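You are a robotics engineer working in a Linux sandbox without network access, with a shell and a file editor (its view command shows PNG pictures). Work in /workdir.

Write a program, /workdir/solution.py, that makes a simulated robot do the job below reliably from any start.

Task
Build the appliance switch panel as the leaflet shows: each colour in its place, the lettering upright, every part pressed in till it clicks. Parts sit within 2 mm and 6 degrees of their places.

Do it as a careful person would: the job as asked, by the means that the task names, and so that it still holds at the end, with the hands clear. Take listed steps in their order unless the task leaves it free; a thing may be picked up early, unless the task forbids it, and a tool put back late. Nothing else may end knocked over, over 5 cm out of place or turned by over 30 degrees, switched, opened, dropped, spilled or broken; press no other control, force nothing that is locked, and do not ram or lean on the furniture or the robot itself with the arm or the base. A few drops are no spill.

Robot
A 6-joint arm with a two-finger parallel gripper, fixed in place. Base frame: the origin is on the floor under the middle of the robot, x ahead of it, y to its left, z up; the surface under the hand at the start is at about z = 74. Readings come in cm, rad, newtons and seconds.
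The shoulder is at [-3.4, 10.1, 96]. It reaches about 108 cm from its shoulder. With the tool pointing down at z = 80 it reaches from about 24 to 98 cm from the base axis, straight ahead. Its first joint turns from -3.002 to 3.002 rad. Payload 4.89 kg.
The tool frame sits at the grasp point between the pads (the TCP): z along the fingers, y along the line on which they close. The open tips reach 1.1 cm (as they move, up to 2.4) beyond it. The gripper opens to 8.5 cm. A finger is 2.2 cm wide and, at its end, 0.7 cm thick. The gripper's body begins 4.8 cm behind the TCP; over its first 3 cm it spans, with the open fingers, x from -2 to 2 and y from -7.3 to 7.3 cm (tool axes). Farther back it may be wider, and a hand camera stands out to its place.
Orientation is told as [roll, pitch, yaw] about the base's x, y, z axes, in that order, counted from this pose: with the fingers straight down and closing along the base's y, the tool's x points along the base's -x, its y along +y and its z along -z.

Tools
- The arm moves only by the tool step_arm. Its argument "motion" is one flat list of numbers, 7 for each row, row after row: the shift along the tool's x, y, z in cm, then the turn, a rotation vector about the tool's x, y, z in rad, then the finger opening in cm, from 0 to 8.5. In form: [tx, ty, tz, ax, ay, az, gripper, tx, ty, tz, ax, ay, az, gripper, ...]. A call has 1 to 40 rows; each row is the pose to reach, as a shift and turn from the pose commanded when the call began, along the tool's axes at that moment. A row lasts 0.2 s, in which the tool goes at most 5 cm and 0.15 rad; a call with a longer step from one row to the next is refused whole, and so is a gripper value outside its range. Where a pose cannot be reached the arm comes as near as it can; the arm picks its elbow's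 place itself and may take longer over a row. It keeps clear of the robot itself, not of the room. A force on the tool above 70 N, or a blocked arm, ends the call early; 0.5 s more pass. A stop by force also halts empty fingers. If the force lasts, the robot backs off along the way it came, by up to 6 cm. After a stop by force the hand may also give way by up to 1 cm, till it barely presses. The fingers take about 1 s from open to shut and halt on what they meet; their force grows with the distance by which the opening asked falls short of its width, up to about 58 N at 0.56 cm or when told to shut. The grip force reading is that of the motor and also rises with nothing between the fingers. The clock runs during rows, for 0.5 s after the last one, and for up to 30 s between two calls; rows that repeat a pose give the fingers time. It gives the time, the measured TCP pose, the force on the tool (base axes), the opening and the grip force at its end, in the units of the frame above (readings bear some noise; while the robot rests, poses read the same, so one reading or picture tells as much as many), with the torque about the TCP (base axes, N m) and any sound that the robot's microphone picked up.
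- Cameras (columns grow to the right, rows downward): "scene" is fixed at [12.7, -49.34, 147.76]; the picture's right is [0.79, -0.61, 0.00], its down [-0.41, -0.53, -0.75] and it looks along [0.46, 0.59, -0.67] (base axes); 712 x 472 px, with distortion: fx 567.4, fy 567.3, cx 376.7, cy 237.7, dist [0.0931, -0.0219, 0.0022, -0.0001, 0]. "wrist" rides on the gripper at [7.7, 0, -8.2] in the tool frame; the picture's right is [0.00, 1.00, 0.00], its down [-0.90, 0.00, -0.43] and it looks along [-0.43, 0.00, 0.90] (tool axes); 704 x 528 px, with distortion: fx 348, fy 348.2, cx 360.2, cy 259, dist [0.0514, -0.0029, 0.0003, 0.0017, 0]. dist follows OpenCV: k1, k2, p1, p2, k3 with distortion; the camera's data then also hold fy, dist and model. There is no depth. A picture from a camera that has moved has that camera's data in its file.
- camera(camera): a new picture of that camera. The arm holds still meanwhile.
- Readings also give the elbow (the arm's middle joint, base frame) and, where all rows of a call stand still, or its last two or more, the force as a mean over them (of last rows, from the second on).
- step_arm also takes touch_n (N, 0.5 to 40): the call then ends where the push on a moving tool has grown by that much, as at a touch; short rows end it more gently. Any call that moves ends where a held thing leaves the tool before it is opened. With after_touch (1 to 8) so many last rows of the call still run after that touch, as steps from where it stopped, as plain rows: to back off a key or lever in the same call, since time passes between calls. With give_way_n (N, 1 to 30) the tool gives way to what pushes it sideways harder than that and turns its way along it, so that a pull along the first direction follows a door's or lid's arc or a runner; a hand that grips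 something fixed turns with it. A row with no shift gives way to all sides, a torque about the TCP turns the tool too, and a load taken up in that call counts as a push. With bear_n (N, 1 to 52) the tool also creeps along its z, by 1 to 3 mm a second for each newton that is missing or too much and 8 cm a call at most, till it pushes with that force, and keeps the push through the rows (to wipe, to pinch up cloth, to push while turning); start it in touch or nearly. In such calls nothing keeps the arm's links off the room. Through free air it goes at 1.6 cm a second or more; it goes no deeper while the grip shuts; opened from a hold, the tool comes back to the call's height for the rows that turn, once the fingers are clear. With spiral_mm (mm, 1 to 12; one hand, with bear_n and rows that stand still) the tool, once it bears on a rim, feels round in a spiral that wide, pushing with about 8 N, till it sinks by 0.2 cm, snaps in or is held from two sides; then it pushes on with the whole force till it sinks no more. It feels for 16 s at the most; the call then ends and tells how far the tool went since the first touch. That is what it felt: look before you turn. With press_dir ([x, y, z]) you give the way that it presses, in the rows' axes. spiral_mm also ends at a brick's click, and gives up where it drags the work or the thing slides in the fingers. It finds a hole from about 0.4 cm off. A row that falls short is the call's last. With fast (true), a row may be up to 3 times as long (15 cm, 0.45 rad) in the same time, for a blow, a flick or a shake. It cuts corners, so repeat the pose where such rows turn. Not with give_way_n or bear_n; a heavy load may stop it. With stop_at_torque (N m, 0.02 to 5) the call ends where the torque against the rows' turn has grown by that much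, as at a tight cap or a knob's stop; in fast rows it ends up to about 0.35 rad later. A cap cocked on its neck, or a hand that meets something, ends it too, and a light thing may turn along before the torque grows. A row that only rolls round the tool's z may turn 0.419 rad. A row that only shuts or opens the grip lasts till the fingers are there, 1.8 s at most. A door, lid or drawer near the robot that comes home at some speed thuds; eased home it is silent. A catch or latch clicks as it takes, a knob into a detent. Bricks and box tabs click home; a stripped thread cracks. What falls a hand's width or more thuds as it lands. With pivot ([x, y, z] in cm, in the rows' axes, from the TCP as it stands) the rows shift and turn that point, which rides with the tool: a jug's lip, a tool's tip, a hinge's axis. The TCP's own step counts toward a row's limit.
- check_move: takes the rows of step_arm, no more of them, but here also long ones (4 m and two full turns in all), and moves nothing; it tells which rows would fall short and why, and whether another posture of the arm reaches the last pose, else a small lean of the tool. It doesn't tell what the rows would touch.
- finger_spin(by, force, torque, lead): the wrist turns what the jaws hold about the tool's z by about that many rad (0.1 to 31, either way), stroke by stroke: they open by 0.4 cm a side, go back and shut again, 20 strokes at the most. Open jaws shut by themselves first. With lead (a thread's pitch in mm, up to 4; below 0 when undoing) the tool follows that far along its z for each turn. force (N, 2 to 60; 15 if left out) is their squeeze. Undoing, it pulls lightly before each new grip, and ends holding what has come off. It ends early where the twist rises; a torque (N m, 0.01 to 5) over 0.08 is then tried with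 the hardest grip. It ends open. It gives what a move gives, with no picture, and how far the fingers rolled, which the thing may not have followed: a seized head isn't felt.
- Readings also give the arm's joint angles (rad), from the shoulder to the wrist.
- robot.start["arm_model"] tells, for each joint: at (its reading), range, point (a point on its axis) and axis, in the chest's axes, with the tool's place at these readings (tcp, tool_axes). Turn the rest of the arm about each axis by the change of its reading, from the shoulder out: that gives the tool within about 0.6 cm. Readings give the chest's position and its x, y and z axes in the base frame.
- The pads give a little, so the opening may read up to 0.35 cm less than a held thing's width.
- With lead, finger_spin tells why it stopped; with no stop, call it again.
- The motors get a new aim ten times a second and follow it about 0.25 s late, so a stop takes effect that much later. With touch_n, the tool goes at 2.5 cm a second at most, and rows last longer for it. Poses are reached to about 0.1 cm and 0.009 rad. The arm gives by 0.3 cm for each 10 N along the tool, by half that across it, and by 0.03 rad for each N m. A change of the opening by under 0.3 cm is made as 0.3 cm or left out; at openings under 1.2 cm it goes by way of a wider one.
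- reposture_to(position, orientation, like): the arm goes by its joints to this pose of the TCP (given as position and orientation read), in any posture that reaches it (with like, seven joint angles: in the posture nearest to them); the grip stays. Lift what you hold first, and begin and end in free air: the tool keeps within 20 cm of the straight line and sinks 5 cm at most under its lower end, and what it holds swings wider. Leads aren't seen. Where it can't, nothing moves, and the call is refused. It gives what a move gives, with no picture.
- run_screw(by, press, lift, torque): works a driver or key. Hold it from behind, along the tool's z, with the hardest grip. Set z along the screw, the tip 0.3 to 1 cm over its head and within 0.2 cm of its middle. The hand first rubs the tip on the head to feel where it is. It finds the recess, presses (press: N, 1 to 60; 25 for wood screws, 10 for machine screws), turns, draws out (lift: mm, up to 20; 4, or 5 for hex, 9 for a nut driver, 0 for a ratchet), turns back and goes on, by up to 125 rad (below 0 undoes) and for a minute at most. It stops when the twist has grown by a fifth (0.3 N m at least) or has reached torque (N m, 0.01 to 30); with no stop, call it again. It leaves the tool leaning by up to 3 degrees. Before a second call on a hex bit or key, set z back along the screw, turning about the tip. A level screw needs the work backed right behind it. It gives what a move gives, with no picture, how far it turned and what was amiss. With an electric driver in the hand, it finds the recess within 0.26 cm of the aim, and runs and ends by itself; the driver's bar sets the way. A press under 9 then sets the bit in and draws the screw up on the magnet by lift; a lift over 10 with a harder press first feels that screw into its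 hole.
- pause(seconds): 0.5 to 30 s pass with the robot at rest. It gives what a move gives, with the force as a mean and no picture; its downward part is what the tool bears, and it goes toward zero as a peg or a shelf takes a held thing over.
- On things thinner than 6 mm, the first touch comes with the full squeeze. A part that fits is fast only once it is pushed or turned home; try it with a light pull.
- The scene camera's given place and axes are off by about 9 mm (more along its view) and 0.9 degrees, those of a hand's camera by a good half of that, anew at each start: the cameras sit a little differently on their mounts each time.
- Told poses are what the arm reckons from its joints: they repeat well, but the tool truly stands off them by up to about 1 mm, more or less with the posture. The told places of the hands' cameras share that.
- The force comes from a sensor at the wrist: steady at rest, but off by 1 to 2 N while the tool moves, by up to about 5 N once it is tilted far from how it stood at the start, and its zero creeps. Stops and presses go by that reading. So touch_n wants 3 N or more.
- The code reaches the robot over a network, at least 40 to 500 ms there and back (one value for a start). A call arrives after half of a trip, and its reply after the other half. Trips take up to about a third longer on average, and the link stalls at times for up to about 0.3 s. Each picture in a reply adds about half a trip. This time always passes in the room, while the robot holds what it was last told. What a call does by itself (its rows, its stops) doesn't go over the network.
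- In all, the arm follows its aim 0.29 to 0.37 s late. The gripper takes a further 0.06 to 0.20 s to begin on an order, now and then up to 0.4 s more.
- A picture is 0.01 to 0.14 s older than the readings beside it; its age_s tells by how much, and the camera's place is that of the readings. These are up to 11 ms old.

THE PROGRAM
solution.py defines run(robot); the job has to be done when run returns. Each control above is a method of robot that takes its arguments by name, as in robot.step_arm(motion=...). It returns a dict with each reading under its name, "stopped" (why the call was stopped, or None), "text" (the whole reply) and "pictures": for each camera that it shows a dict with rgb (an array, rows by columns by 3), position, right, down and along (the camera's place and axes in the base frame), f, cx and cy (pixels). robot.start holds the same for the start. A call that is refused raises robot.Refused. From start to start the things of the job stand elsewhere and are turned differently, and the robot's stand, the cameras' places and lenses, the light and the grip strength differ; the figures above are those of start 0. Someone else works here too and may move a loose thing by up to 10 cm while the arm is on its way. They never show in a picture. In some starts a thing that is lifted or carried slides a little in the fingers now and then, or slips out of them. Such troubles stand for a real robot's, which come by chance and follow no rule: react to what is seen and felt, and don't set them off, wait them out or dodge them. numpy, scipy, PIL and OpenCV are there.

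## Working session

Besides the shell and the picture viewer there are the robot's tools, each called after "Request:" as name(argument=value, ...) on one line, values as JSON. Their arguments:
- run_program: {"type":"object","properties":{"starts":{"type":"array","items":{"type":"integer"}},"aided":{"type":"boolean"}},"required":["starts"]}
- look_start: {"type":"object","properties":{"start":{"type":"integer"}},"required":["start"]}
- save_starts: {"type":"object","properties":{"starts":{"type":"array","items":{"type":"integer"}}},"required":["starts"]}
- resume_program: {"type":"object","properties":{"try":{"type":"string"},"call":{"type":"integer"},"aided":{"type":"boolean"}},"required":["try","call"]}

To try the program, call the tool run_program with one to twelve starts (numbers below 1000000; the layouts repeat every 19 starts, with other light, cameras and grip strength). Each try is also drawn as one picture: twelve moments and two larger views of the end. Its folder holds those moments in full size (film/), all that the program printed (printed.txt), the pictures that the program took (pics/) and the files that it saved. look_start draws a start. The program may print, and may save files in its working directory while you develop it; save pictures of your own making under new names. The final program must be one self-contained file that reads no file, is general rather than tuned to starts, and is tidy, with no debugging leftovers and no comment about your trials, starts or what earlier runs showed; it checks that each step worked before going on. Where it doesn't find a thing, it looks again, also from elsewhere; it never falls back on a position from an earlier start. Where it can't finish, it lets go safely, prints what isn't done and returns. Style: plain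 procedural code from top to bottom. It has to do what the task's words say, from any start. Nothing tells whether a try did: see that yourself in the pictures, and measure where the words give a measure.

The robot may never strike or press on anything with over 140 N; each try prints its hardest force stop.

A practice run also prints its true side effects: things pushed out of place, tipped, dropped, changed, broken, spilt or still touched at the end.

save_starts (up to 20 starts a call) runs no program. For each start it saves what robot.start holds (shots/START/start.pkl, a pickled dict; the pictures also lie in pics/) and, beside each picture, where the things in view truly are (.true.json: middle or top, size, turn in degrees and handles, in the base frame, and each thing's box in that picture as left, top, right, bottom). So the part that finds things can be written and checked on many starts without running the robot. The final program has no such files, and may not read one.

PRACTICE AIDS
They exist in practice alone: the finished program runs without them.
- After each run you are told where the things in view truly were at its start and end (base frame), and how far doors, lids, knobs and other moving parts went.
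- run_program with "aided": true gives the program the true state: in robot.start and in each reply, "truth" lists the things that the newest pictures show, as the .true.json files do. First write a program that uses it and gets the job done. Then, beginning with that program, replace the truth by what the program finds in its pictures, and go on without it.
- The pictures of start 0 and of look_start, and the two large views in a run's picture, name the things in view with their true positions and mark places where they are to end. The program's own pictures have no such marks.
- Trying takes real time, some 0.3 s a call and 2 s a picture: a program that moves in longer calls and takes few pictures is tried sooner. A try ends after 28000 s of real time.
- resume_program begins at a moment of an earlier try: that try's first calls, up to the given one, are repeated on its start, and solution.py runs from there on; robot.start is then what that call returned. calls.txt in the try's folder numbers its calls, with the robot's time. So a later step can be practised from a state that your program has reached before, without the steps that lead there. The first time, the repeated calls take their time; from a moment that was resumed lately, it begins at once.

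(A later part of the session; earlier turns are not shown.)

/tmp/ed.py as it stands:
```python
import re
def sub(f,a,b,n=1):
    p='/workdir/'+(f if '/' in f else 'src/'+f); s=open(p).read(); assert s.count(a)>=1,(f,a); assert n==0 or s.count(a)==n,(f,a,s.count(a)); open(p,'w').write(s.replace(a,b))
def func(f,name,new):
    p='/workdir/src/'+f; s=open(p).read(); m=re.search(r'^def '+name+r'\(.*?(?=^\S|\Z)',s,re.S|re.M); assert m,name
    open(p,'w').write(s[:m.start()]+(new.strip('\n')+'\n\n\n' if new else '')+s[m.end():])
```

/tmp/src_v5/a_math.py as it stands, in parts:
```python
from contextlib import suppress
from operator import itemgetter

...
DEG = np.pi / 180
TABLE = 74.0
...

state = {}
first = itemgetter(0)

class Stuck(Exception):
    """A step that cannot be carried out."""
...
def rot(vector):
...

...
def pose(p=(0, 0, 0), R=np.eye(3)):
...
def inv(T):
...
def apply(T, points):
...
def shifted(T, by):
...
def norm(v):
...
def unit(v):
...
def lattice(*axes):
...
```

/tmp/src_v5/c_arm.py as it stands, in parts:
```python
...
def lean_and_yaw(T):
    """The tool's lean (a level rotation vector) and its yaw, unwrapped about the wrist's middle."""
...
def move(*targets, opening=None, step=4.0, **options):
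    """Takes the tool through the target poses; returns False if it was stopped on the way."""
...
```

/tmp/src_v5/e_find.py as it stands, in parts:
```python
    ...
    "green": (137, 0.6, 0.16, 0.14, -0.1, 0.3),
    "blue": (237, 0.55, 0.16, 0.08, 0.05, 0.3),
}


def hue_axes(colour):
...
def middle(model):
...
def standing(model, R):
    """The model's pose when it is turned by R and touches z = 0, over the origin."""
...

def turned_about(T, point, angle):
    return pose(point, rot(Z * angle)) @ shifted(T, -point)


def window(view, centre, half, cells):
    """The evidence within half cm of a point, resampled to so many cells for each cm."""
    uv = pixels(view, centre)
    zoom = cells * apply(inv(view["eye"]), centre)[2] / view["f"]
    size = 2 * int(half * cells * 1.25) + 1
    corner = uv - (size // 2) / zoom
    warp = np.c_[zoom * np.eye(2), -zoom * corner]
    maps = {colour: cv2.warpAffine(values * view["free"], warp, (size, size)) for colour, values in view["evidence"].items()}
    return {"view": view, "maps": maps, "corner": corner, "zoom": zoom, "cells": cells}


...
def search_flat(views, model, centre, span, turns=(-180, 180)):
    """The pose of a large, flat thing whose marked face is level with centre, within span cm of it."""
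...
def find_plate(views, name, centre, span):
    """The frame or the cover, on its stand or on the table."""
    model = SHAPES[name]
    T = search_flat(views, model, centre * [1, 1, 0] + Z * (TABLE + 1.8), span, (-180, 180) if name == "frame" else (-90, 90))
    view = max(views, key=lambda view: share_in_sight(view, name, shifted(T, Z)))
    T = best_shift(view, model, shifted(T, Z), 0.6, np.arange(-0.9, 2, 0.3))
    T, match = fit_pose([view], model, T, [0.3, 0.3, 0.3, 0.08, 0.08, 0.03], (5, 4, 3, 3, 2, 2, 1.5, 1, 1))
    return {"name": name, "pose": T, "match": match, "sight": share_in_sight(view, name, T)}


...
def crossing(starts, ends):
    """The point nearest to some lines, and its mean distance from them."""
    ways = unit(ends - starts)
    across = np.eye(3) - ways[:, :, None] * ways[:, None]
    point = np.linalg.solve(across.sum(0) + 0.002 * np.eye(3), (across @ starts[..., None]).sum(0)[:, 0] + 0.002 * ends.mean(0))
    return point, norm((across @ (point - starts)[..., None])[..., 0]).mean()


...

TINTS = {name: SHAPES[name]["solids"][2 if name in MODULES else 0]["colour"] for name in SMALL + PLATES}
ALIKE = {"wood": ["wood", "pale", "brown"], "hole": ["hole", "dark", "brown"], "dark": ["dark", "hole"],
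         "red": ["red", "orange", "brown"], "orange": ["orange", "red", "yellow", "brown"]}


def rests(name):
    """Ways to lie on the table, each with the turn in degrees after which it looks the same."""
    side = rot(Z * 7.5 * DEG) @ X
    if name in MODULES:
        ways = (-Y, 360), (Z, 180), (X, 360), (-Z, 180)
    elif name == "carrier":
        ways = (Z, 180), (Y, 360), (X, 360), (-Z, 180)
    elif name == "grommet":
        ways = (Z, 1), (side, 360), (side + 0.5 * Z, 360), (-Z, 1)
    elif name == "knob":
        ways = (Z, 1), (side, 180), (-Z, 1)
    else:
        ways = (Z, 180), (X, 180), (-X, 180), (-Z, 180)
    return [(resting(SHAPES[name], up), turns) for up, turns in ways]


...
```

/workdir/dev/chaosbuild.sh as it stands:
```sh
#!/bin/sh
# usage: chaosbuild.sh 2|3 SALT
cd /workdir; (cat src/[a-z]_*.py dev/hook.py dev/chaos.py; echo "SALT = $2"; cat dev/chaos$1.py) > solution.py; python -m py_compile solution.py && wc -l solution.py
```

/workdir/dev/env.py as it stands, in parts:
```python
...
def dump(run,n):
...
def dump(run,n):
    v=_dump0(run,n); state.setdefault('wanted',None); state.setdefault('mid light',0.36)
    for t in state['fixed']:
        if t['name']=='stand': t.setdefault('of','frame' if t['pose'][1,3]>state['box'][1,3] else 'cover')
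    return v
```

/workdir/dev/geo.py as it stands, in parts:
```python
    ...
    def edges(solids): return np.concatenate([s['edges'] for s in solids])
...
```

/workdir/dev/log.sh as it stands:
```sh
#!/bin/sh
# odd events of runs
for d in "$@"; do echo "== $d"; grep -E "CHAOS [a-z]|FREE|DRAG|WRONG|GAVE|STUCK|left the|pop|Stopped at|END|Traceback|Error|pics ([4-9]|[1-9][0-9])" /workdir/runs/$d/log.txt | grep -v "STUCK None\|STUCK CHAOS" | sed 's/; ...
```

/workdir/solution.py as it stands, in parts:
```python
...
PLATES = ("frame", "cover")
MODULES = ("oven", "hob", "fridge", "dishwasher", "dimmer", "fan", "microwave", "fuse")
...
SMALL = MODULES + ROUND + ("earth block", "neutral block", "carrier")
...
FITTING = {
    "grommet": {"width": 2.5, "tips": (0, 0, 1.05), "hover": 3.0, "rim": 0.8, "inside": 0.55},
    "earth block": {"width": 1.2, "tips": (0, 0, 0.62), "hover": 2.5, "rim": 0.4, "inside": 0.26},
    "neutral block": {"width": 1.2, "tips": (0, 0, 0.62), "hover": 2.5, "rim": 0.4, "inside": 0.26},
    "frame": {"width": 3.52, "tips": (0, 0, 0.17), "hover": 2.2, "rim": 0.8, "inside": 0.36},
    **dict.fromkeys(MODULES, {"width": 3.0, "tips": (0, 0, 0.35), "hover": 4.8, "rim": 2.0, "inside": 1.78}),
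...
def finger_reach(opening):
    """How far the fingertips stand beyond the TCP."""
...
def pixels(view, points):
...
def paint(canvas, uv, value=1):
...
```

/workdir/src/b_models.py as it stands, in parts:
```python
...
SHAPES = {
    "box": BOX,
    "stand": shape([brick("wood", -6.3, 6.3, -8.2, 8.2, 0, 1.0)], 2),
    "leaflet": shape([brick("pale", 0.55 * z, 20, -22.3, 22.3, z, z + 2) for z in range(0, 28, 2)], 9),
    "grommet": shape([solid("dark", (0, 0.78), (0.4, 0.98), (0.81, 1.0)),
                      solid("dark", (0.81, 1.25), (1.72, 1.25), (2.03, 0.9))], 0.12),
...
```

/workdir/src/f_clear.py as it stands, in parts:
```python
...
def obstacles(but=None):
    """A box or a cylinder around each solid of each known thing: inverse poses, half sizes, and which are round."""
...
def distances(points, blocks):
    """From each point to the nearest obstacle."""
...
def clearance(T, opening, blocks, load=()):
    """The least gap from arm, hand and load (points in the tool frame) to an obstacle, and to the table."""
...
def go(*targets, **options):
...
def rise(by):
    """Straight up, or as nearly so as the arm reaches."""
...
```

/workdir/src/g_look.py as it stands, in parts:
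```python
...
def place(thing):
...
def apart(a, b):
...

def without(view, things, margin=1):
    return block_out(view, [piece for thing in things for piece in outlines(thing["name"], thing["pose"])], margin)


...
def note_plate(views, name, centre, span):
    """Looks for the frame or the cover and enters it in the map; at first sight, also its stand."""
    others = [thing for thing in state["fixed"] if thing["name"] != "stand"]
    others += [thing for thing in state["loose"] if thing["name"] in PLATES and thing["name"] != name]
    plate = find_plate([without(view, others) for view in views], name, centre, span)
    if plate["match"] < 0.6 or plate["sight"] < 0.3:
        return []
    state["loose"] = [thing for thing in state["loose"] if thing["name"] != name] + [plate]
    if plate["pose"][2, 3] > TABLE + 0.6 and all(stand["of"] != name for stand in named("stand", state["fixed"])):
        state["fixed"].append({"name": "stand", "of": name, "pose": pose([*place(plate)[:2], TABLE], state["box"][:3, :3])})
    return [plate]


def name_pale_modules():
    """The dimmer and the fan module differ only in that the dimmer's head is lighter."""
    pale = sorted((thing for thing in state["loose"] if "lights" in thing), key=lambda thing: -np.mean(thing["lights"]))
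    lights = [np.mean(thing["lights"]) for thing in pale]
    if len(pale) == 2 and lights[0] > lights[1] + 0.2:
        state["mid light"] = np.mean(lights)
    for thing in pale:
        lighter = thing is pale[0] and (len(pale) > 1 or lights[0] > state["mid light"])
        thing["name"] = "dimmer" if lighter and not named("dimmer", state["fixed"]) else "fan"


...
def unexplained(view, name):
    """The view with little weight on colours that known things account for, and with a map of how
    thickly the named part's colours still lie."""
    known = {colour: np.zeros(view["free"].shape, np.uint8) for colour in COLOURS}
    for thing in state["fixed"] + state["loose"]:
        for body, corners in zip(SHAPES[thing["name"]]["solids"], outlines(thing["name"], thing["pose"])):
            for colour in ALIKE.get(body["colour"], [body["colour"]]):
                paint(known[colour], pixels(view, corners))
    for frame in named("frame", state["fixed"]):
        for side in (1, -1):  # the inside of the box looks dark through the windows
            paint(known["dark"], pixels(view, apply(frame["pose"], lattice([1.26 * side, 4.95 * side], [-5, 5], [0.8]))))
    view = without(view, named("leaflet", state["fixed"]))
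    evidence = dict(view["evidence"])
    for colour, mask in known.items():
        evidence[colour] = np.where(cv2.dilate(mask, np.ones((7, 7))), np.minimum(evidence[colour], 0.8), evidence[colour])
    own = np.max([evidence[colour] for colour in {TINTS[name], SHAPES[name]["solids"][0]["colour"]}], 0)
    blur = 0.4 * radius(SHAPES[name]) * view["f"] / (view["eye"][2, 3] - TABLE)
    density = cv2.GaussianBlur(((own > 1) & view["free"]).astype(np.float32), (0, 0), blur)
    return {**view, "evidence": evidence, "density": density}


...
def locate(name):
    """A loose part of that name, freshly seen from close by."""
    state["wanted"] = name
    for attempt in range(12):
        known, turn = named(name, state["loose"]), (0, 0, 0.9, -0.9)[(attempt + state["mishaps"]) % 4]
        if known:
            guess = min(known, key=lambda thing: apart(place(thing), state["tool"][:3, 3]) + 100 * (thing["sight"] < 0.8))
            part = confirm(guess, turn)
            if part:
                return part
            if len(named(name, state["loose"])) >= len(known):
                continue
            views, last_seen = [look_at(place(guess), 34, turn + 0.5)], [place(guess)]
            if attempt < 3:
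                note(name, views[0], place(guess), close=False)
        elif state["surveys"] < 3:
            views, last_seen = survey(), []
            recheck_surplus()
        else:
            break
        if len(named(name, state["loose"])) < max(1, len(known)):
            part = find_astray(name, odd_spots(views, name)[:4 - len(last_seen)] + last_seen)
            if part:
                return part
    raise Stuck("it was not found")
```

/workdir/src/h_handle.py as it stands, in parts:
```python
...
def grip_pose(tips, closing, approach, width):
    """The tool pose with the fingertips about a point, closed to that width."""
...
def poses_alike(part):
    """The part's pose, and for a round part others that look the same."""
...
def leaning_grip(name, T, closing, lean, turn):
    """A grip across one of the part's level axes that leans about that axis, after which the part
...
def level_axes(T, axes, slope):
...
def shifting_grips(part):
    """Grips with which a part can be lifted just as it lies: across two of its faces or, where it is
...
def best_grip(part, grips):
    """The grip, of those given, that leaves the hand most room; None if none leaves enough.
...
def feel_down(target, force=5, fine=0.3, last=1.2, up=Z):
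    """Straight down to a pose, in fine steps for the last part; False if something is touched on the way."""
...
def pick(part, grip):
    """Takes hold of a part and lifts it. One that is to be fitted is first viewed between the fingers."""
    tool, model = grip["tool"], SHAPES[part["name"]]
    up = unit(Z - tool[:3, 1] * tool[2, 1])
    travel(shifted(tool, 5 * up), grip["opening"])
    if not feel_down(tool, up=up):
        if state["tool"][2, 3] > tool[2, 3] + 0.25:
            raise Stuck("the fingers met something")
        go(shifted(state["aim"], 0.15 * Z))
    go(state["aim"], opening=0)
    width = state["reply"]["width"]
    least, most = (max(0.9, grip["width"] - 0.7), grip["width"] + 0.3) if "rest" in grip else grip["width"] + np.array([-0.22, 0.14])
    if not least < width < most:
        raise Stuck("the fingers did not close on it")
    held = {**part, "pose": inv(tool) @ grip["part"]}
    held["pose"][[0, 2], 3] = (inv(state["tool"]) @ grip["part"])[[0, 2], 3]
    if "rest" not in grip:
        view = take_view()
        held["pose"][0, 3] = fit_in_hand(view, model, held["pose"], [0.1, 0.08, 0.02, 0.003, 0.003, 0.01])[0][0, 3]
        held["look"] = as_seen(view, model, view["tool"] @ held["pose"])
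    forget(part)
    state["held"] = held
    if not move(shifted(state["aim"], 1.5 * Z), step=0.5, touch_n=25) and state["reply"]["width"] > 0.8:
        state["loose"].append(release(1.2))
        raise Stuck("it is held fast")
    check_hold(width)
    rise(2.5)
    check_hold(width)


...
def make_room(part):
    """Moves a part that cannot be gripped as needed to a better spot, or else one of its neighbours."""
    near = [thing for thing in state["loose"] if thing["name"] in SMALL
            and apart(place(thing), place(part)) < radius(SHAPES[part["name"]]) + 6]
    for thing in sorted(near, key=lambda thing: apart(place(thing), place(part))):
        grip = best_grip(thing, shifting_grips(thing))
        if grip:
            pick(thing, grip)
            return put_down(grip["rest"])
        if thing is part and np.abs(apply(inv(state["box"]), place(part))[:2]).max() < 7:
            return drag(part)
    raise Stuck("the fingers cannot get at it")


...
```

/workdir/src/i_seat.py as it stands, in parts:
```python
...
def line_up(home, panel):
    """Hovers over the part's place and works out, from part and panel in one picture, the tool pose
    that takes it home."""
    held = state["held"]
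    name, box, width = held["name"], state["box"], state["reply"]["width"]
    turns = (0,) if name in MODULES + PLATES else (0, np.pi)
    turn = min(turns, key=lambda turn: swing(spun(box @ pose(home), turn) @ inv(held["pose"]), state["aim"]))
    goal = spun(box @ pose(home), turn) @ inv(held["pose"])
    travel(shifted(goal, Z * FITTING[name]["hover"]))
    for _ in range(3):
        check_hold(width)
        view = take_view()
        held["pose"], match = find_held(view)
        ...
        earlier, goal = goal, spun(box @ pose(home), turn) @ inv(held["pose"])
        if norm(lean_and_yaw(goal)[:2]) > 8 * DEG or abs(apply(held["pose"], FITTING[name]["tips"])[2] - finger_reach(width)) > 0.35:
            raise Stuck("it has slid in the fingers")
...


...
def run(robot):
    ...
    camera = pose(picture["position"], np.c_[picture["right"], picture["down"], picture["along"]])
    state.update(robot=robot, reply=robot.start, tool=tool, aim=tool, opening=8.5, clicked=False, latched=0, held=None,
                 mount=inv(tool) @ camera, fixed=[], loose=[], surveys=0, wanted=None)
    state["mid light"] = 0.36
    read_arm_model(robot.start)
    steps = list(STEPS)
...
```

```bash
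cd /workdir && cat > /tmp/e2.py <<'E'
exec(open('/tmp/ed.py').read())
func('h_handle.py','drag','''def way_out(part, blocks):
    """The level direction in which a part inside the box has most room to slide."""
    body = apply(part["pose"], SHAPES[part["name"]]["samples"][::4, 0])

    def room(way):
        path = np.vstack([body + step * way for step in (0.5, 1, 1.5, 2)])
        gaps = distances(path, blocks) * inside_box(path)
        return np.mean(gaps > 0.15) + 0.2 * gaps.mean()

    return max((rot(Z * yaw) @ X for yaw in np.arange(0, 360, 15) * DEG), key=room)


def drag(part):
    """Draws a part out of a tight spot in the box, under the shut fingertips."""
    blocks = obstacles(but=part)
    way, inward = way_out(part, blocks), unit((state["box"][:3, 3] - place(part)) * [1, 1, 0])
    top = np.r_[place(part)[:2], apply(part["pose"], SHAPES[part["name"]]["corners"])[:, 2].max()]
    options = []
    for ahead, aside, yaw in lattice([0, 0.8, 1.6], [0, 0.4, 0.8], np.arange(0, 360, 15) * DEG):
        tool = grip_pose(top + ahead * way + aside * inward, rot(Z * yaw) @ Y, -Z, 0)
        gap = clearance(tool, 0, blocks)[0]
        if gap > 0.1:
            options.append((norm(ahead * way + aside * inward) - 3 * min(gap, 0.4), tool))
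    if not options:
        raise Stuck("the fingers cannot get at it")
    tool = min(options, key=first)[1]
    travel(shifted(tool, 5 * Z), 0)
    feel_down(shifted(tool, -0.9 * Z), force=4, fine=0.2, last=1.5)
    go(shifted(state["aim"], -0.1 * Z))
    move(shifted(state["aim"], 2 * way), step=0.25, touch_n=8)
    rise(5)
''')
sub('h_handle.py','np.abs(apply(inv(state["box"]), place(part))[:2]).max() < 7:','inside_box(place(part)):')
sub('g_look.py','''def without(view''','''def inside_box(points):
    return np.abs(apply(inv(state["box"]), points)[..., :2]).max(-1) < 7.03


def without(view''')
E
python /tmp/e2.py && cat dev/resume.py && cat > /tmp/a.py <<'E'
exec(open('/workdir/dev/env.py').read())
class Done(Exception): pass
def travel(T,o=None): print('   tool',(T[:3,3]-state['box'][:3,3]),lean_and_yaw(T)[2]/DEG); raise Done
for run,n,name,p,R in (('023_start51',67,'neutral block',(3,5.8,2.1),rot(Z*90*DEG)@rot(Y*90*DEG)),('023_start51',67,'neutral block',(1,5.8,2.1),rot(Z*90*DEG)@rot(Y*90*DEG)),('023_start51',67,'neutral block',(-1,5.8,2.1),rot(Z*90*DEG)@rot(Y*90*DEG)),
   ('022_start50',55,'earth block',(6.42,3.37,2.2),rot(Y*np.pi)),('022_start51',53,'neutral block',(.3,.9,2.1),rot(Z*-25*DEG)@rot(Y*90*DEG)),('022_start50',55,'grommet',(5.7,4.1,2.5),np.eye(3)),('022_start50',55,'grommet',(-5.7,4.1,2.5),np.eye(3))):
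    v=dump(run,n); part={'name':name,'pose':state['box']@pose(np.array(p)-R@middle(SHAPES[name]),R)}
    state['loose']=[t for t in state['loose'] if not inside_box(place(t))]+[part]
    g=best_grip(part,shifting_grips(part))
    print(name,p,'way',way_out(part,obstacles(but=part)),'grip',g and (g['width'],g['gap'],g['cost']))
    try: drag(part)
    except Done: pass
    except Stuck as e: print(e)
E
python /tmp/a.py
```

```text
"""resume.py RUN DUMP CODEFILE: a solution that takes its state from a dump, then runs the code."""
import sys,glob,pickle,base64,zlib
run,n,code=sys.argv[1:]
d=pickle.load(open(glob.glob(f'/workdir/runs/{run}/d{int(n):03d}_*.pkl')[0],'rb'))
src=''.join(open(f).read() for f in sorted(glob.glob('/workdir/src/[a-z]_*.py')))
src+=f'''
import base64,zlib,pickle
def run(robot):
    state.update(pickle.loads(zlib.decompress(base64.b64decode({base64.b64encode(zlib.compress(pickle.dumps(d['state'])))!r}))))
    tool = reported_pose(robot.start)
    state.update(robot=robot, reply=robot.start, tool=tool, aim=tool, clicked=False, latched=len([t for t in state["fixed"] if "home" in t]))
'''+''.join('    '+l for l in open(code))+'\n'+open('/workdir/dev/hook.py').read()
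open('/workdir/solution.py','w').write(src)
neutral block (3, 5.8, 2.1) way [-1.  0.  0.] grip None
   tool [ 1.022  5.095 10.124] 165.0
neutral block (1, 5.8, 2.1) way [-0.966 -0.259  0.   ] grip None
   tool [ 0.854  5.013 10.124] -1.2722218725854067e-14
neutral block (-1, 5.8, 2.1) way [-0.866 -0.5    0.   ] grip None
   tool [-0.943  5.404 10.124] 90.0
earth block (6.42, 3.37, 2.2) way [-0.707 -0.707  0.   ] grip None
   tool [ 6.059  3.197 10.327] 90.0
neutral block (0.3, 0.9, 2.1) way [0. 1. 0.] grip (np.float64(3.8929366790366986), np.float64(0.40730041160534847), np.float64(5.829472761683425))
   tool [ 0.296  0.901 10.124] 149.99999999999997
grommet (5.7, 4.1, 2.5) way [-0.259 -0.966  0.   ] grip None
   tool [ 5.042  3.644 10.939] 29.99999999999999
grommet (-5.7, 4.1, 2.5) way [ 0.5   -0.866  0.   ] grip None
   tool [-5.059  3.621 10.939] 15.000000000000002
```

```bash
cd /workdir && cat > /tmp/e3.py <<'E'
exec(open('/tmp/ed.py').read())
func('h_handle.py','shifting_grips','''def shifting_grips(part):
    """Grips with which a part can be lifted just as it lies: across two of its faces or, where it is
    hemmed in, a plain pinch from above."""
    name = part["name"]
    for T in poses_alike(part):
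        for closing in level_axes(T, (X, Y, Z), 0.62):
            for degrees in (0, 15, -15, 30, -30):
                cost = abs(degrees) / 50 + 0.5 * abs(closing[2]) + 2 * abs(T[2, :3] @ closing)
                yield {**leaning_grip(name, T, closing, degrees * DEG, 0), "cost": cost}
        corners, rest = apply(T, SHAPES[name]["corners"]), standing(SHAPES[name], T[:3, :3])
        level = unit(T[:3, np.abs(T[2, :3]).argmin()] * [1, 1, 0])
        for quarters, askew, aside, depth in lattice(range(4), [0, 0.25, -0.25], [0, 0.8, -0.8], [0.45, 0.1]):
            closing = rot(Z * (quarters * np.pi / 2 + askew)) @ level
            width = np.ptp(corners @ closing)
            tool = grip_pose(place(part) + aside * np.cross(closing, Z) - depth * Z, closing, -Z, width)
            cost = 2.5 + abs(aside) - depth + 3 * abs(askew)
            yield {"tool": tool, "part": T, "width": width, "rest": rest, "cost": cost}
''')
E
python /tmp/e3.py && time python /tmp/a.py && dev/chaosbuild.sh 3 8
```

```text
neutral block (3, 5.8, 2.1) way [-1.  0.  0.] grip None
   tool [ 1.022  5.095 10.124] 165.0
neutral block (1, 5.8, 2.1) way [-0.966 -0.259  0.   ] grip None
   tool [ 0.854  5.013 10.124] -1.2722218725854067e-14
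neutral block (-1, 5.8, 2.1) way [-0.866 -0.5    0.   ] grip None
   tool [-0.943  5.404 10.124] 90.0
earth block (6.42, 3.37, 2.2) way [-0.707 -0.707  0.   ] grip None
   tool [ 6.059  3.197 10.327] 90.0
neutral block (0.3, 0.9, 2.1) way [0. 1. 0.] grip None
   tool [ 0.296  0.901 10.124] 149.99999999999997
grommet (5.7, 4.1, 2.5) way [-0.259 -0.966  0.   ] grip None
   tool [ 5.042  3.644 10.939] 29.99999999999999
grommet (-5.7, 4.1, 2.5) way [ 0.5   -0.866  0.   ] grip None
   tool [-5.059  3.621 10.939] 15.000000000000002
1933 solution.py
real	0m20.349s
user	0m20.433s
sys	0m0.088s
```

Request:
run_program(starts=[51,48,49,52,53,54], aided=true)

```text
start 51: the program ran to its end; ended at 511 s after 238 calls; force stops 0; side effects: none; picture: runs/024_start51/film.png
truly, at the start (base frame, cm): cable grommet middle [71.3, 34.7, 75.0], turned -127.0 degrees; cable grommet middle [74.0, 29.1, 75.0], turned 69.0 degrees; earth terminal block middle [56.0, 25.0, 74.7], turned -96.0 degrees; neutral terminal block middle [72.9, 45.8, 74.7], turned -168.0 degrees; grid frame middle [56.5, 41.0, 75.6], turned -90.0 degrees; oven switch module middle [36.4, -10.4, 75.2], turned 115.0 degrees; hob switch module middle [50.2, -14.2, 75.2], turned 28.0 degrees; fridge switch module middle [64.6, -25.7, 75.2], turned -172.0 degrees; dishwasher switch module middle [71.1, 1.2, 75.2], turned 59.0 degrees; dimmer module middle [59.0, -18.1, 75.2], turned -20.0 degrees; fan module middle [34.9, 3.2, 75.2], turned -91.0 degrees; microwave switch module middle [71.8, 19.2, 75.2], turned 126.0 degrees; fuse module middle [52.0, -22.4, 75.2], turned -146.0 degrees; cover plate middle [73.5, -12.0, 75.6], turned -90.0 degrees; fuse carrier middle [71.1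, 12.9, 74.9], turned 88.0 degrees; control knob middle [44.1, 12.0, 74.7], turned -64.0 degrees
truly, at the end (base frame, cm): cable grommet middle [55.5, 8.6, 75.7], turned 38.0 degrees; cable grommet middle [55.5, 13.4, 75.7], turned 143.0 degrees; earth terminal block middle [60.5, 13.8, 76.2], turned -90.0 degrees; neutral terminal block middle [60.5, 8.2, 76.2], turned -90.0 degrees; grid frame middle [56.5, 41.0, 75.6], turned -90.0 degrees; oven switch module middle [36.4, -10.4, 75.2], turned 115.0 degrees; hob switch module middle [50.2, -14.2, 75.2], turned 28.0 degrees; fridge switch module middle [64.6, -25.7, 75.2], turned -172.0 degrees; dishwasher switch module middle [71.1, 1.2, 75.2], turned 59.0 degrees; dimmer module middle [59.0, -18.1, 75.2], turned -20.0 degrees; fan module middle [34.9, 3.2, 75.2], turned -91.0 degrees; microwave switch module middle [73.6, 18.6, 75.2], turned 138.0 degrees; fuse module middle [52.0, -22.4, 75.2], turned -146.0 degrees; cover plate middle [73.5, -12.0, 75.6], turned -90.0 degrees; fuse carrier middle [71.1, 12.9, 74.9], turned 88.0 degrees; control knob middle [44.1, 12.0, 74.7], turned -64.0 degrees
Stopped at the frame: end of test. Not fitted: frame, oven, hob, fridge, dishwasher, dimmer, fan, microwave, fuse, cover, knob, knob, carrier.

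start 48: the program ran to its end; ended at 680 s after 268 calls; force stops 0; side effects: none; picture: runs/024_start48/film.png
truly, at the start (base frame, cm): cable grommet middle [87.6, 2.9, 75.0], turned -158.0 degrees; cable grommet middle [56.5, 5.7, 75.0], turned -134.0 degrees; earth terminal block middle [69.9, -19.4, 74.7], turned 102.0 degrees; neutral terminal block middle [77.2, 10.1, 74.7], turned 109.0 degrees; grid frame middle [71.5, 26.0, 75.6], turned -90.0 degrees; oven switch module middle [62.5, -20.6, 75.2], turned -139.0 degrees; hob switch module middle [76.7, -22.1, 75.2], turned -88.0 degrees; fridge switch module middle [56.8, -14.1, 75.2], turned -74.0 degrees; dishwasher switch module middle [57.1, -7.2, 75.2], turned 13.0 degrees; dimmer module middle [61.0, -44.2, 75.2], turned 178.0 degrees; fan module middle [89.0, -5.7, 75.2], turned 26.0 degrees; microwave switch module middle [76.9, -29.0, 75.2], turned -41.0 degrees; fuse module middle [63.7, -50.4, 75.2], turned 48.0 degrees; cover plate middle [88.5, -27.0, 75.6], turned -90.0 degrees; fuse carrier middle [81.9, 19.4, 74.9], turned -39.0 degrees; control knob middle [64.6, 8.5, 74.7], turned 162.0 degrees
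truly, at the end (base frame, cm): cable grommet middle [70.5, -1.6, 75.7], turned -39.0 degrees; cable grommet middle [70.5, -6.4, 75.7], turned 128.0 degrees; earth terminal block middle [75.5, -1.2, 76.2], turned 90.0 degrees; neutral terminal block middle [75.5, -6.8, 76.2], turned -90.0 degrees; grid frame middle [71.5, 26.0, 75.6], turned -90.0 degrees; oven switch module middle [62.5, -20.6, 75.2], turned -139.0 degrees; hob switch module middle [76.7, -22.1, 75.2], turned -88.0 degrees; fridge switch module middle [56.8, -14.1, 75.2], turned -74.0 degrees; dishwasher switch module middle [57.1, -7.2, 75.2], turned 13.0 degrees; dimmer module middle [61.0, -44.2, 75.2], turned 178.0 degrees; fan module middle [89.0, -5.7, 75.2], turned 26.0 degrees; microwave switch module middle [76.9, -29.0, 75.2], turned -41.0 degrees; fuse module middle [63.7, -50.4, 75.2], turned 48.0 degrees; cover plate middle [88.5, -27.0, 75.6], turned -90.0 degrees; fuse carrier middle [81.9, 19.4, 74.9], turned -39.0 degrees; control knob middle [64.6, 8.5, 74.7], turned 162.0 degrees
Stopped at the frame: end of test. Not fitted: frame, oven, hob, fridge, dishwasher, dimmer, fan, microwave, fuse, cover, knob, knob, carrier.

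start 49: the program ran to its end; ended at 517 s after 204 calls; force stops 0; side effects: none; picture: runs/024_start49/film.png
truly, at the start (base frame, cm): cable grommet middle [62.8, 27.0, 75.0], turned -132.0 degrees; cable grommet middle [81.0, 46.3, 75.0], turned 29.0 degrees; earth terminal block middle [83.3, 15.2, 74.7], turned 147.0 degrees; neutral terminal block middle [78.5, 28.9, 74.7], turned 124.0 degrees; grid frame middle [66.5, 41.0, 75.6], turned -90.0 degrees; oven switch module middle [51.4, -6.2, 75.2], turned -114.0 degrees; hob switch module middle [59.5, -2.9, 75.2], turned -77.0 degrees; fridge switch module middle [70.5, -8.9, 75.2], turned -121.0 degrees; dishwasher switch module middle [58.9, -31.2, 75.2], turned 130.0 degrees; dimmer module middle [68.8, -24.2, 75.2], turned 102.0 degrees; fan module middle [40.3, -11.8, 75.2], turned -71.0 degrees; microwave switch module middle [48.6, 7.0, 75.2], turned -64.0 degrees; fuse module middle [62.2, -22.3, 75.2], turned 40.0 degrees; cover plate middle [83.5, -12.0, 75.6], turned -90.0 degrees; fuse carrier middle [84.4, 9.0, 74.9], turned 101.0 degrees; control knob middle [85.6, 26.0, 74.7], turned 8.0 degrees
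truly, at the end (base frame, cm): cable grommet middle [65.5, 13.4, 75.7], turned -88.0 degrees; cable grommet middle [65.5, 8.6, 75.7], turned -67.0 degrees; earth terminal block middle [70.5, 13.8, 76.2], turned 90.0 degrees; neutral terminal block middle [70.5, 8.2, 76.2], turned 90.0 degrees; grid frame middle [66.5, 41.0, 75.6], turned -90.0 degrees; oven switch module middle [51.4, -6.2, 75.2], turned -114.0 degrees; hob switch module middle [59.5, -2.9, 75.2], turned -77.0 degrees; fridge switch module middle [70.5, -8.9, 75.2], turned -121.0 degrees; dishwasher switch module middle [58.9, -31.2, 75.2], turned 130.0 degrees; dimmer module middle [68.8, -24.2, 75.2], turned 102.0 degrees; fan module middle [40.3, -11.8, 75.2], turned -71.0 degrees; microwave switch module middle [48.6, 7.0, 75.2], turned -64.0 degrees; fuse module middle [62.2, -22.3, 75.2], turned 40.0 degrees; cover plate middle [83.5, -12.0, 75.6], turned -90.0 degrees; fuse carrier middle [84.4, 9.0, 74.9], turned 101.0 degrees; control knob middle [85.6, 26.0, 74.7], turned 8.0 degrees
Stopped at the frame: end of test. Not fitted: frame, oven, hob, fridge, dishwasher, dimmer, fan, microwave, fuse, cover, knob, knob, carrier.

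start 52: the program ran to its end; ended at 589 s after 258 calls; force stops 0; side effects: none; picture: runs/024_start52/film.png
truly, at the start (base frame, cm): cable grommet middle [75.7, 43.4, 75.0], turned -104.0 degrees; cable grommet middle [44.8, 11.6, 75.0], turned 162.0 degrees; earth terminal block middle [49.1, 26.1, 74.7], turned 177.0 degrees; neutral terminal block middle [74.7, 27.1, 74.7], turned 156.0 degrees; grid frame middle [61.5, 41.0, 75.6], turned -90.0 degrees; oven switch module middle [61.0, -12.1, 75.2], turned 12.0 degrees; hob switch module middle [64.0, -30.3, 75.2], turned -60.0 degrees; fridge switch module middle [76.5, 8.9, 75.2], turned -111.0 degrees; dishwasher switch module middle [47.6, 2.8, 75.2], turned 172.0 degrees; dimmer module middle [50.0, -6.9, 75.2], turned 63.0 degrees; fan module middle [35.7, -22.3, 75.2], turned 174.0 degrees; microwave switch module middle [41.9, -13.0, 75.2], turned -86.0 degrees; fuse module middle [66.9, -8.1, 75.2], turned 166.0 degrees; cover plate middle [78.5, -12.0, 75.6], turned -90.0 degrees; fuse carrier middle [74.5, 35.6, 74.9], turned 177.0 degrees; control knob middle [72.3, 50.4, 74.7], turned 163.0 degrees
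truly, at the end (base frame, cm): cable grommet middle [60.5, 8.6, 75.7], turned 13.0 degrees; cable grommet middle [60.5, 13.4, 75.7], turned -141.0 degrees; earth terminal block middle [65.5, 13.8, 76.2], turned -90.0 degrees; neutral terminal block middle [65.5, 8.2, 76.2], turned 90.0 degrees; grid frame middle [61.5, 41.0, 75.6], turned -90.0 degrees; oven switch module middle [61.0, -12.1, 75.2], turned 12.0 degrees; hob switch module middle [64.0, -30.3, 75.2], turned -60.0 degrees; fridge switch module middle [76.5, 8.9, 75.2], turned -111.0 degrees; dishwasher switch module middle [47.5, 2.8, 75.2], turned 172.0 degrees; dimmer module middle [50.0, -6.9, 75.2], turned 63.0 degrees; fan module middle [35.7, -22.3, 75.2], turned 174.0 degrees; microwave switch module middle [41.9, -13.0, 75.2], turned -86.0 degrees; fuse module middle [66.9, -8.1, 75.2], turned 166.0 degrees; cover plate middle [78.5, -12.0, 75.6], turned -90.0 degrees; fuse carrier middle [76.6, 36.1, 74.8], turned -172.0 degrees; control knob middle [72.3, 50.4, 74.7], turned 163.0 degrees
Stopped at the frame: end of test. Not fitted: frame, oven, hob, fridge, dishwasher, dimmer, fan, microwave, fuse, cover, knob, knob, carrier.

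start 53: the program ran to its end; ended at 779 s after 293 calls; force stops 0; side effects: none; picture: runs/024_start53/film.png
truly, at the start (base frame, cm): cable grommet middle [71.8, 1.7, 75.0], turned 72.0 degrees; cable grommet middle [61.8, -8.0, 75.0], turned -125.0 degrees; earth terminal block middle [69.8, 29.6, 74.7], turned 117.0 degrees; neutral terminal block middle [69.9, 18.0, 74.7], turned -151.0 degrees; grid frame middle [56.5, 36.0, 75.6], turned -90.0 degrees; oven switch module middle [47.8, -15.1, 75.2], turned 97.0 degrees; hob switch module middle [47.6, -28.6, 75.2], turned -22.0 degrees; fridge switch module middle [54.8, -22.7, 75.2], turned 174.0 degrees; dishwasher switch module middle [50.9, 21.0, 75.2], turned 51.0 degrees; dimmer module middle [36.0, 1.9, 75.2], turned -59.0 degrees; fan module middle [71.6, -3.7, 75.2], turned 94.0 degrees; microwave switch module middle [54.9, -13.7, 75.2], turned -145.0 degrees; fuse module middle [49.1, -35.5, 75.2], turned -26.0 degrees; cover plate middle [73.5, -17.0, 75.6], turned -90.0 degrees; fuse carrier middle [44.2, 2.6, 74.9], turned 138.0 degrees; control knob middle [74.8, 15.9, 74.7], turned 73.0 degrees
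truly, at the end (base frame, cm): cable grommet middle [55.5, 3.6, 75.7], turned 161.0 degrees; cable grommet middle [55.5, 8.4, 75.7], turned -70.0 degrees; earth terminal block middle [60.5, 8.8, 76.2], turned 90.0 degrees; neutral terminal block middle [60.5, 3.2, 76.2], turned 90.0 degrees; grid frame middle [56.5, 36.0, 75.6], turned -90.0 degrees; oven switch module middle [47.8, -15.1, 75.2], turned 97.0 degrees; hob switch module middle [47.6, -28.6, 75.2], turned -22.0 degrees; fridge switch module middle [54.8, -22.7, 75.2], turned 174.0 degrees; dishwasher switch module middle [50.9, 21.0, 75.2], turned 51.0 degrees; dimmer module middle [36.0, 1.9, 75.2], turned -59.0 degrees; fan module middle [71.6, -3.7, 75.2], turned 94.0 degrees; microwave switch module middle [54.9, -13.8, 75.2], turned -144.0 degrees; fuse module middle [49.1, -35.5, 75.2], turned -26.0 degrees; cover plate middle [73.5, -17.0, 75.6], turned -90.0 degrees; fuse carrier middle [44.2, 2.6, 74.9], turned 138.0 degrees; control knob middle [74.8, 15.9, 74.7], turned 73.0 degrees
Stopped at the frame: end of test. Not fitted: frame, oven, hob, fridge, dishwasher, dimmer, fan, microwave, fuse, cover, knob, knob, carrier.

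start 54: the program ran to its end; ended at 877 s after 340 calls; force stops 0; side effects: none; picture: runs/024_start54/film.png
truly, at the start (base frame, cm): cable grommet middle [77.7, 38.1, 75.0], turned -22.0 degrees; cable grommet middle [85.0, 18.9, 75.0], turned -117.0 degrees; earth terminal block middle [79.5, 18.1, 74.7], turned -115.0 degrees; neutral terminal block middle [57.7, 24.7, 74.7], turned -172.0 degrees; grid frame middle [66.5, 41.0, 75.6], turned -90.0 degrees; oven switch module middle [59.5, -11.9, 75.2], turned -155.0 degrees; hob switch module middle [51.3, 6.8, 75.2], turned -165.0 degrees; fridge switch module middle [69.9, -32.8, 75.2], turned -171.0 degrees; dishwasher switch module middle [49.9, -11.5, 75.2], turned -53.0 degrees; dimmer module middle [64.6, -25.5, 75.2], turned 113.0 degrees; fan module middle [42.2, -6.6, 75.2], turned 150.0 degrees; microwave switch module middle [68.1, -6.0, 75.2], turned 137.0 degrees; fuse module middle [80.6, 25.0, 75.2], turned 30.0 degrees; cover plate middle [83.5, -12.0, 75.6], turned -90.0 degrees; fuse carrier middle [70.3, 61.1, 74.9], turned 96.0 degrees; control knob middle [81.4, 11.6, 74.7], turned -35.0 degrees
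truly, at the end (base frame, cm): cable grommet middle [65.5, 8.6, 75.7], turned 136.0 degrees; cable grommet middle [65.5, 13.4, 75.7], turned 21.0 degrees; earth terminal block middle [70.5, 13.8, 76.2], turned 90.0 degrees; neutral terminal block middle [70.5, 8.2, 76.2], turned -90.0 degrees; grid frame middle [66.5, 41.0, 75.6], turned -90.0 degrees; oven switch module middle [59.5, -11.9, 75.2], turned -155.0 degrees; hob switch module middle [51.3, 6.8, 75.2], turned -165.0 degrees; fridge switch module middle [69.9, -32.8, 75.2], turned -171.0 degrees; dishwasher switch module middle [49.9, -11.5, 75.2], turned -53.0 degrees; dimmer module middle [64.6, -25.5, 75.2], turned 113.0 degrees; fan module middle [42.2, -6.6, 75.2], turned 150.0 degrees; microwave switch module middle [68.1, -6.0, 75.2], turned 137.0 degrees; fuse module middle [80.6, 25.0, 75.2], turned 30.0 degrees; cover plate middle [83.5, -12.0, 75.6], turned -90.0 degrees; fuse carrier middle [70.3, 61.1, 74.9], turned 96.0 degrees; control knob middle [81.3, 10.3, 74.7], turned -26.0 degrees
Stopped at the frame: end of test. Not fitted: frame, oven, hob, fridge, dishwasher, dimmer, fan, microwave, fuse, cover, knob, knob, carrier.
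```

```bash
cd /workdir && W=150 dev/log.sh 024_start51 024_start48 024_start49 024_start52 024_start53 024_start54 | grep -v "FREE\|CHAOS\|end of test"; awk 'length>120{print FILENAME": "FNR": "length}' src/*.py
```

```text
== 024_start51
[107 p22] locate grommet [-2.58 8.82 2.43] tilt 91 match 0.72 pics 5 
[235 p33] locate grommet [-0.9 -2.91 2.72] tilt 89 match 0.85 pics 5 
[410 p45] STUCK the fingers did not close on it ['fit_part', 'fetch', 'pick']
[511 p54] END calls 180 real 335 cpu 46 None
== 024_start48
[126 p22] locate grommet [0.94 4.45 3.67] tilt 164 match 0.67 pics 5 
[354 p38] locate grommet [-17.64 7.78 0.61] tilt 62 match 0.73 pics 7 
[554 p53] locate neutral block [-14.77 18.19 1.4 ] tilt 180 match 0.73 pics 1 WRONG [0.1 0. 0.1] 90
[603 p58] locate neutral block [-14.98 18.76 2.02] tilt 90 match 0.73 pics 5 
[680 p61] END calls 203 real 444 cpu 83 None
== 024_start49
[129 p22] locate grommet [ 1.65 -4.86 2.19] tilt 62 match 0.77 pics 5 
[353 p39] locate earth block [2.92 2.78 1.73] tilt 4 match 0.89 pics 5 
[439 p48] locate neutral block [ 3.79 -2.8 2.49] tilt 107 match 0.85 pics 5 WRONG [ 0.2 -0. 0. ] 0
[517 p51] END calls 149 real 336 cpu 48 None
== 024_start52
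[234 p31] locate grommet [-0.35 0.42 2.67] tilt 92 match 0.78 pics 5 
[545 p53] locate neutral block [ 3.39 -2.83 1.72] tilt 16 match 0.85 pics 5 WRONG [0.2 0. 0. ] 0
[589 p55] END calls 199 real 381 cpu 53 None
== 024_start53
[96 p16] STUCK the fingers did not close on it ['fit_part', 'fetch', 'pick']
[327 p35] locate grommet [15.81 -0.36 0.67] tilt 60 match 0.74 pics 5 
[449 p45] locate earth block [2.91 2.84 1.68] tilt 5 match 0.94 pics 5 
[539 p54] locate neutral block [ 4.59 -0.94 2.84] tilt 91 match 0.86 pics 5 
[558 p54] DRAG neutral block [-0.2, -0.6, 0.4]
[583 p59] locate neutral block [ 4.61 -1.04 2.7 ] tilt 91 match 0.87 pics 5 
[598 p59] STUCK the fingers did not close on it ['fit_part', 'fetch', 'make_room', 'pick']
[630 p64] locate neutral block [ 4.6 -1.12 2.88] tilt 94 match 0.85 pics 5 
[644 p64] STUCK the fingers did not close on it ['fit_part', 'fetch', 'make_room', 'pick']
[671 p69] locate neutral block [4.87 0.24 2.51] tilt 94 match 0.81 pics 5 
[778 p73] END calls 216 real 461 cpu 67 None
== 024_start54
[124 p22] locate grommet [-5.87 3.93 2.29] tilt 62 match 0.77 pics 5 
[147 p22] DRAG grommet [0.1, -0.3, -0.8]
[171 p27] locate grommet [-5.07 3.96 2.76] tilt 92 match 0.88 pics 5 
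[310 p38] locate grommet [-4.19 0.35 3.19] tilt 143 match 0.66 pics 5 
[482 p58] locate grommet [-27.93 1.44 0.67] tilt 60 match 0.77 pics 19 
[746 p77] locate neutral block [ 0.57 -1.47 2.96] tilt 178 match 0.94 pics 5 
[877 p82] END calls 254 real 544 cpu 96 None
src/e_find.py: 92: 125
src/e_find.py: 158: 126
src/e_find.py: 210: 128
src/g_look.py: 84: 124
src/g_look.py: 162: 121
src/g_look.py: 166: 123
src/g_look.py: 277: 122
src/h_handle.py: 137: 133
src/i_seat.py: 47: 133
```

```bash
cd /workdir && cp -r src /tmp/src_v6 && cat > /tmp/e4.py <<'E'
exec(open('/tmp/ed.py').read())
sub('a_math.py','from contextlib import suppress\n','''"""Builds the appliance switch panel in the leaflet's order.

The hand camera maps the table by matching models of the parts to colours and edges. Each part is looked at
again from close by, set upright if need be, lined up with the panel in one picture, and pushed in till the
microphone hears it click. A part that has been moved or has slipped is searched for and taken up again.
"""
from contextlib import suppress
''')
sub('a_math.py','''state = {}
''','''state = {}  # what is known of the robot and of the things on the table
''')
sub('e_find.py','''    maps = {colour: cv2.warpAffine(values * view["free"], warp, (size, size)) for colour, values in view["evidence"].items()}''',
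'''    maps = {colour: cv2.warpAffine(values * view["free"], warp, (size, size))
            for colour, values in view["evidence"].items()}''')
sub('e_find.py','''    model = SHAPES[name]
    T = search_flat(views, model, centre * [1, 1, 0] + Z * (TABLE + 1.8), span, (-180, 180) if name == "frame" else (-90, 90))''',
'''    model, turns = SHAPES[name], (-180, 180) if name == "frame" else (-90, 90)
    T = search_flat(views, model, centre * [1, 1, 0] + Z * (TABLE + 1.8), span, turns)''')
sub('e_find.py','''    point = np.linalg.solve(across.sum(0) + 0.002 * np.eye(3), (across @ starts[..., None]).sum(0)[:, 0] + 0.002 * ends.mean(0))''',
'''    point = np.linalg.solve(across.sum(0) + 0.002 * np.eye(3),
                            (across @ starts[..., None]).sum(0)[:, 0] + 0.002 * ends.mean(0))''')
sub('g_look.py','''        state["fixed"].append({"name": "stand", "of": name, "pose": pose([*place(plate)[:2], TABLE], state["box"][:3, :3])})''',
'''        foot = pose([*place(plate)[:2], TABLE], state["box"][:3, :3])
        state["fixed"].append({"name": "stand", "of": name, "pose": foot})''')
sub('g_look.py','''            paint(known["dark"], pixels(view, apply(frame["pose"], lattice([1.26 * side, 4.95 * side], [-5, 5], [0.8]))))''',
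'''            corners = lattice([1.26 * side, 4.95 * side], [-5, 5], [0.8])
            paint(known["dark"], pixels(view, apply(frame["pose"], corners)))''')
sub('g_look.py','''        evidence[colour] = np.where(cv2.dilate(mask, np.ones((7, 7))), np.minimum(evidence[colour], 0.8), evidence[colour])''',
'''        covered = cv2.dilate(mask, np.ones((7, 7)))
        evidence[colour] = np.where(covered, np.minimum(evidence[colour], 0.8), evidence[colour])''')
sub('g_look.py','''            guess = min(known, key=lambda thing: apart(place(thing), state["tool"][:3, 3]) + 100 * (thing["sight"] < 0.8))''',
'''            guess = min(known, key=lambda thing: (thing["sight"] < 0.8, apart(place(thing), state["tool"][:3, 3])))''')
sub('h_handle.py','''    least, most = (max(0.9, grip["width"] - 0.7), grip["width"] + 0.3) if "rest" in grip else grip["width"] + np.array([-0.22, 0.14])
    if not least < width < most:''','''    under, over = (0.7, 0.3) if "rest" in grip else (0.22, 0.14)
    if not max(0.9, grip["width"] - under) < width < grip["width"] + over:''')
sub('i_seat.py','''        if norm(lean_and_yaw(goal)[:2]) > 8 * DEG or abs(apply(held["pose"], FITTING[name]["tips"])[2] - finger_reach(width)) > 0.35:''',
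'''        slide = apply(held["pose"], FITTING[name]["tips"])[2] - finger_reach(width)
        if norm(lean_and_yaw(goal)[:2]) > 8 * DEG or abs(slide) > 0.35:''')
sub('i_seat.py','''    state.update(robot=robot, reply=robot.start, tool=tool, aim=tool, opening=8.5, clicked=False, latched=0, held=None,
                 mount=inv(tool) @ camera, fixed=[], loose=[], surveys=0, wanted=None)
    state["mid light"] = 0.36
''','''    state.update(robot=robot, reply=robot.start, tool=tool, aim=tool, opening=8.5, mount=inv(tool) @ camera,
                 fixed=[], loose=[], held=None, wanted=None, surveys=0, clicked=False, latched=0, mid_light=0.36)
''')
sub('g_look.py','state["mid light"]','state["mid_light"]',0)
# tables next to their kin
T='''TINTS = {name: SHAPES[name]["solids"][2 if name in MODULES else 0]["colour"] for name in SMALL + PLATES}
ALIKE = {"wood": ["wood", "pale", "brown"], "hole": ["hole", "dark", "brown"], "dark": ["dark", "hole"],
         "red": ["red", "orange", "brown"], "orange": ["orange", "red", "yellow", "brown"]}
'''
sub('e_find.py',T+'\n\n','')
sub('e_find.py','''    "blue": (237, 0.55, 0.16, 0.08, 0.05, 0.3),
}
''','''    "blue": (237, 0.55, 0.16, 0.08, 0.05, 0.3),
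}
# Each part's telling colour, and the colours that a surface can be taken for.
'''+T)
s=open('src/e_find.py').read(); i=s.index('def rests(name)'); block=s[i:].rstrip('\n')+'\n\n\n'; s=s[:i]
s=s.replace('def turned_about(',block+'def turned_about('); open('src/e_find.py','w').write(s)
sub('dev/env.py',"state.setdefault('mid light',0.36)","state.setdefault('mid_light',0.36)")
E
python /tmp/e4.py && dev/build.sh final && awk 'length>120{print FILENAME": "FNR": "length}' solution.py; python - <<'E'
import ast,re
s=open('/workdir/solution.py').read(); t=ast.parse(s)
names=[n.name for n in t.body if isinstance(n,(ast.FunctionDef,ast.ClassDef))]+[x.id for n in t.body if isinstance(n,ast.Assign) for tg in n.targets for x in ast.walk(tg) if isinstance(x,ast.Name)]
print('unused',[n for n in names if len(re.findall(r'\b'+n+r'\b',s))<2]); print('dups',{n for n in names if names.count(n)>1})
import builtins
glob_=set(names)|set(dir(builtins))|{'suppress','itemgetter','cv2','np','least_squares','ConvexHull','Rotation'}
for f in t.body:
    if isinstance(f,ast.FunctionDef):
        st={x.id for x in ast.walk(f) if isinstance(x,ast.Name) and isinstance(x.ctx,ast.Store)}|{a.arg for x in ast.walk(f) if isinstance(x,ast.arguments) for a in x.args+x.kwonlyargs+[v for v in (x.vararg,x.kwarg) if v]}|{x.name for x in ast.walk(f) if isinstance(x,(ast.FunctionDef,ast.ExceptHandler)) and x is not f and x.name}
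        ld={x.id for x in ast.walk(f) if isinstance(x,ast.Name) and isinstance(x.ctx,ast.Load)}
        if st-ld-{'_'}: print('unused local',f.name,st-ld-{'_'})
        if ld-st-glob_: print('UNDEFINED',f.name,ld-st-glob_)
        if st&set(names): print('shadow',f.name,st&set(names))
print(re.findall(r'\n{4,}.{30}',s)); print(re.findall(r'[^\n]\n{1,2}(?:def |# ---).{20}',s))
print(sorted(set(re.findall(r'state\["(\w+)"\]',s))))
E
tail -c 200 solution.py | cat -A | tail -4
```

```text
1795 solution.py
unused []
dups set()
shadow lean_and_yaw {'middle'}
shadow block_out {'outlines'}
shadow fit {'place'}
shadow calibrate {'place'}
shadow stamp {'place'}
shadow correlate {'place'}
[]
['t\n\ndef solid(colour, *level', 'm\n\ndef read_arm_model(start', 'a\n\ndef finger_reach(opening', 's\n\ndef hidden(solids, point', 'r\n\ndef hand_balls(opening):', 'g\n\ndef grip_pose(tips, clos']
['aim', 'arm', 'box', 'cast', 'clicked', 'fixed', 'held', 'latched', 'loose', 'mid_light', 'mishaps', 'mount', 'opening', 'reply', 'robot', 'skew', 'surveys', 'tool', 'wanted']
}. Not fitted: {', '.join(name for name, _ in steps)}.")$
    if state["latched"] < len(fitted()):$
        print("A part was heard to pop out of its seat and has not clicked in again.")$
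    withdraw()$
```

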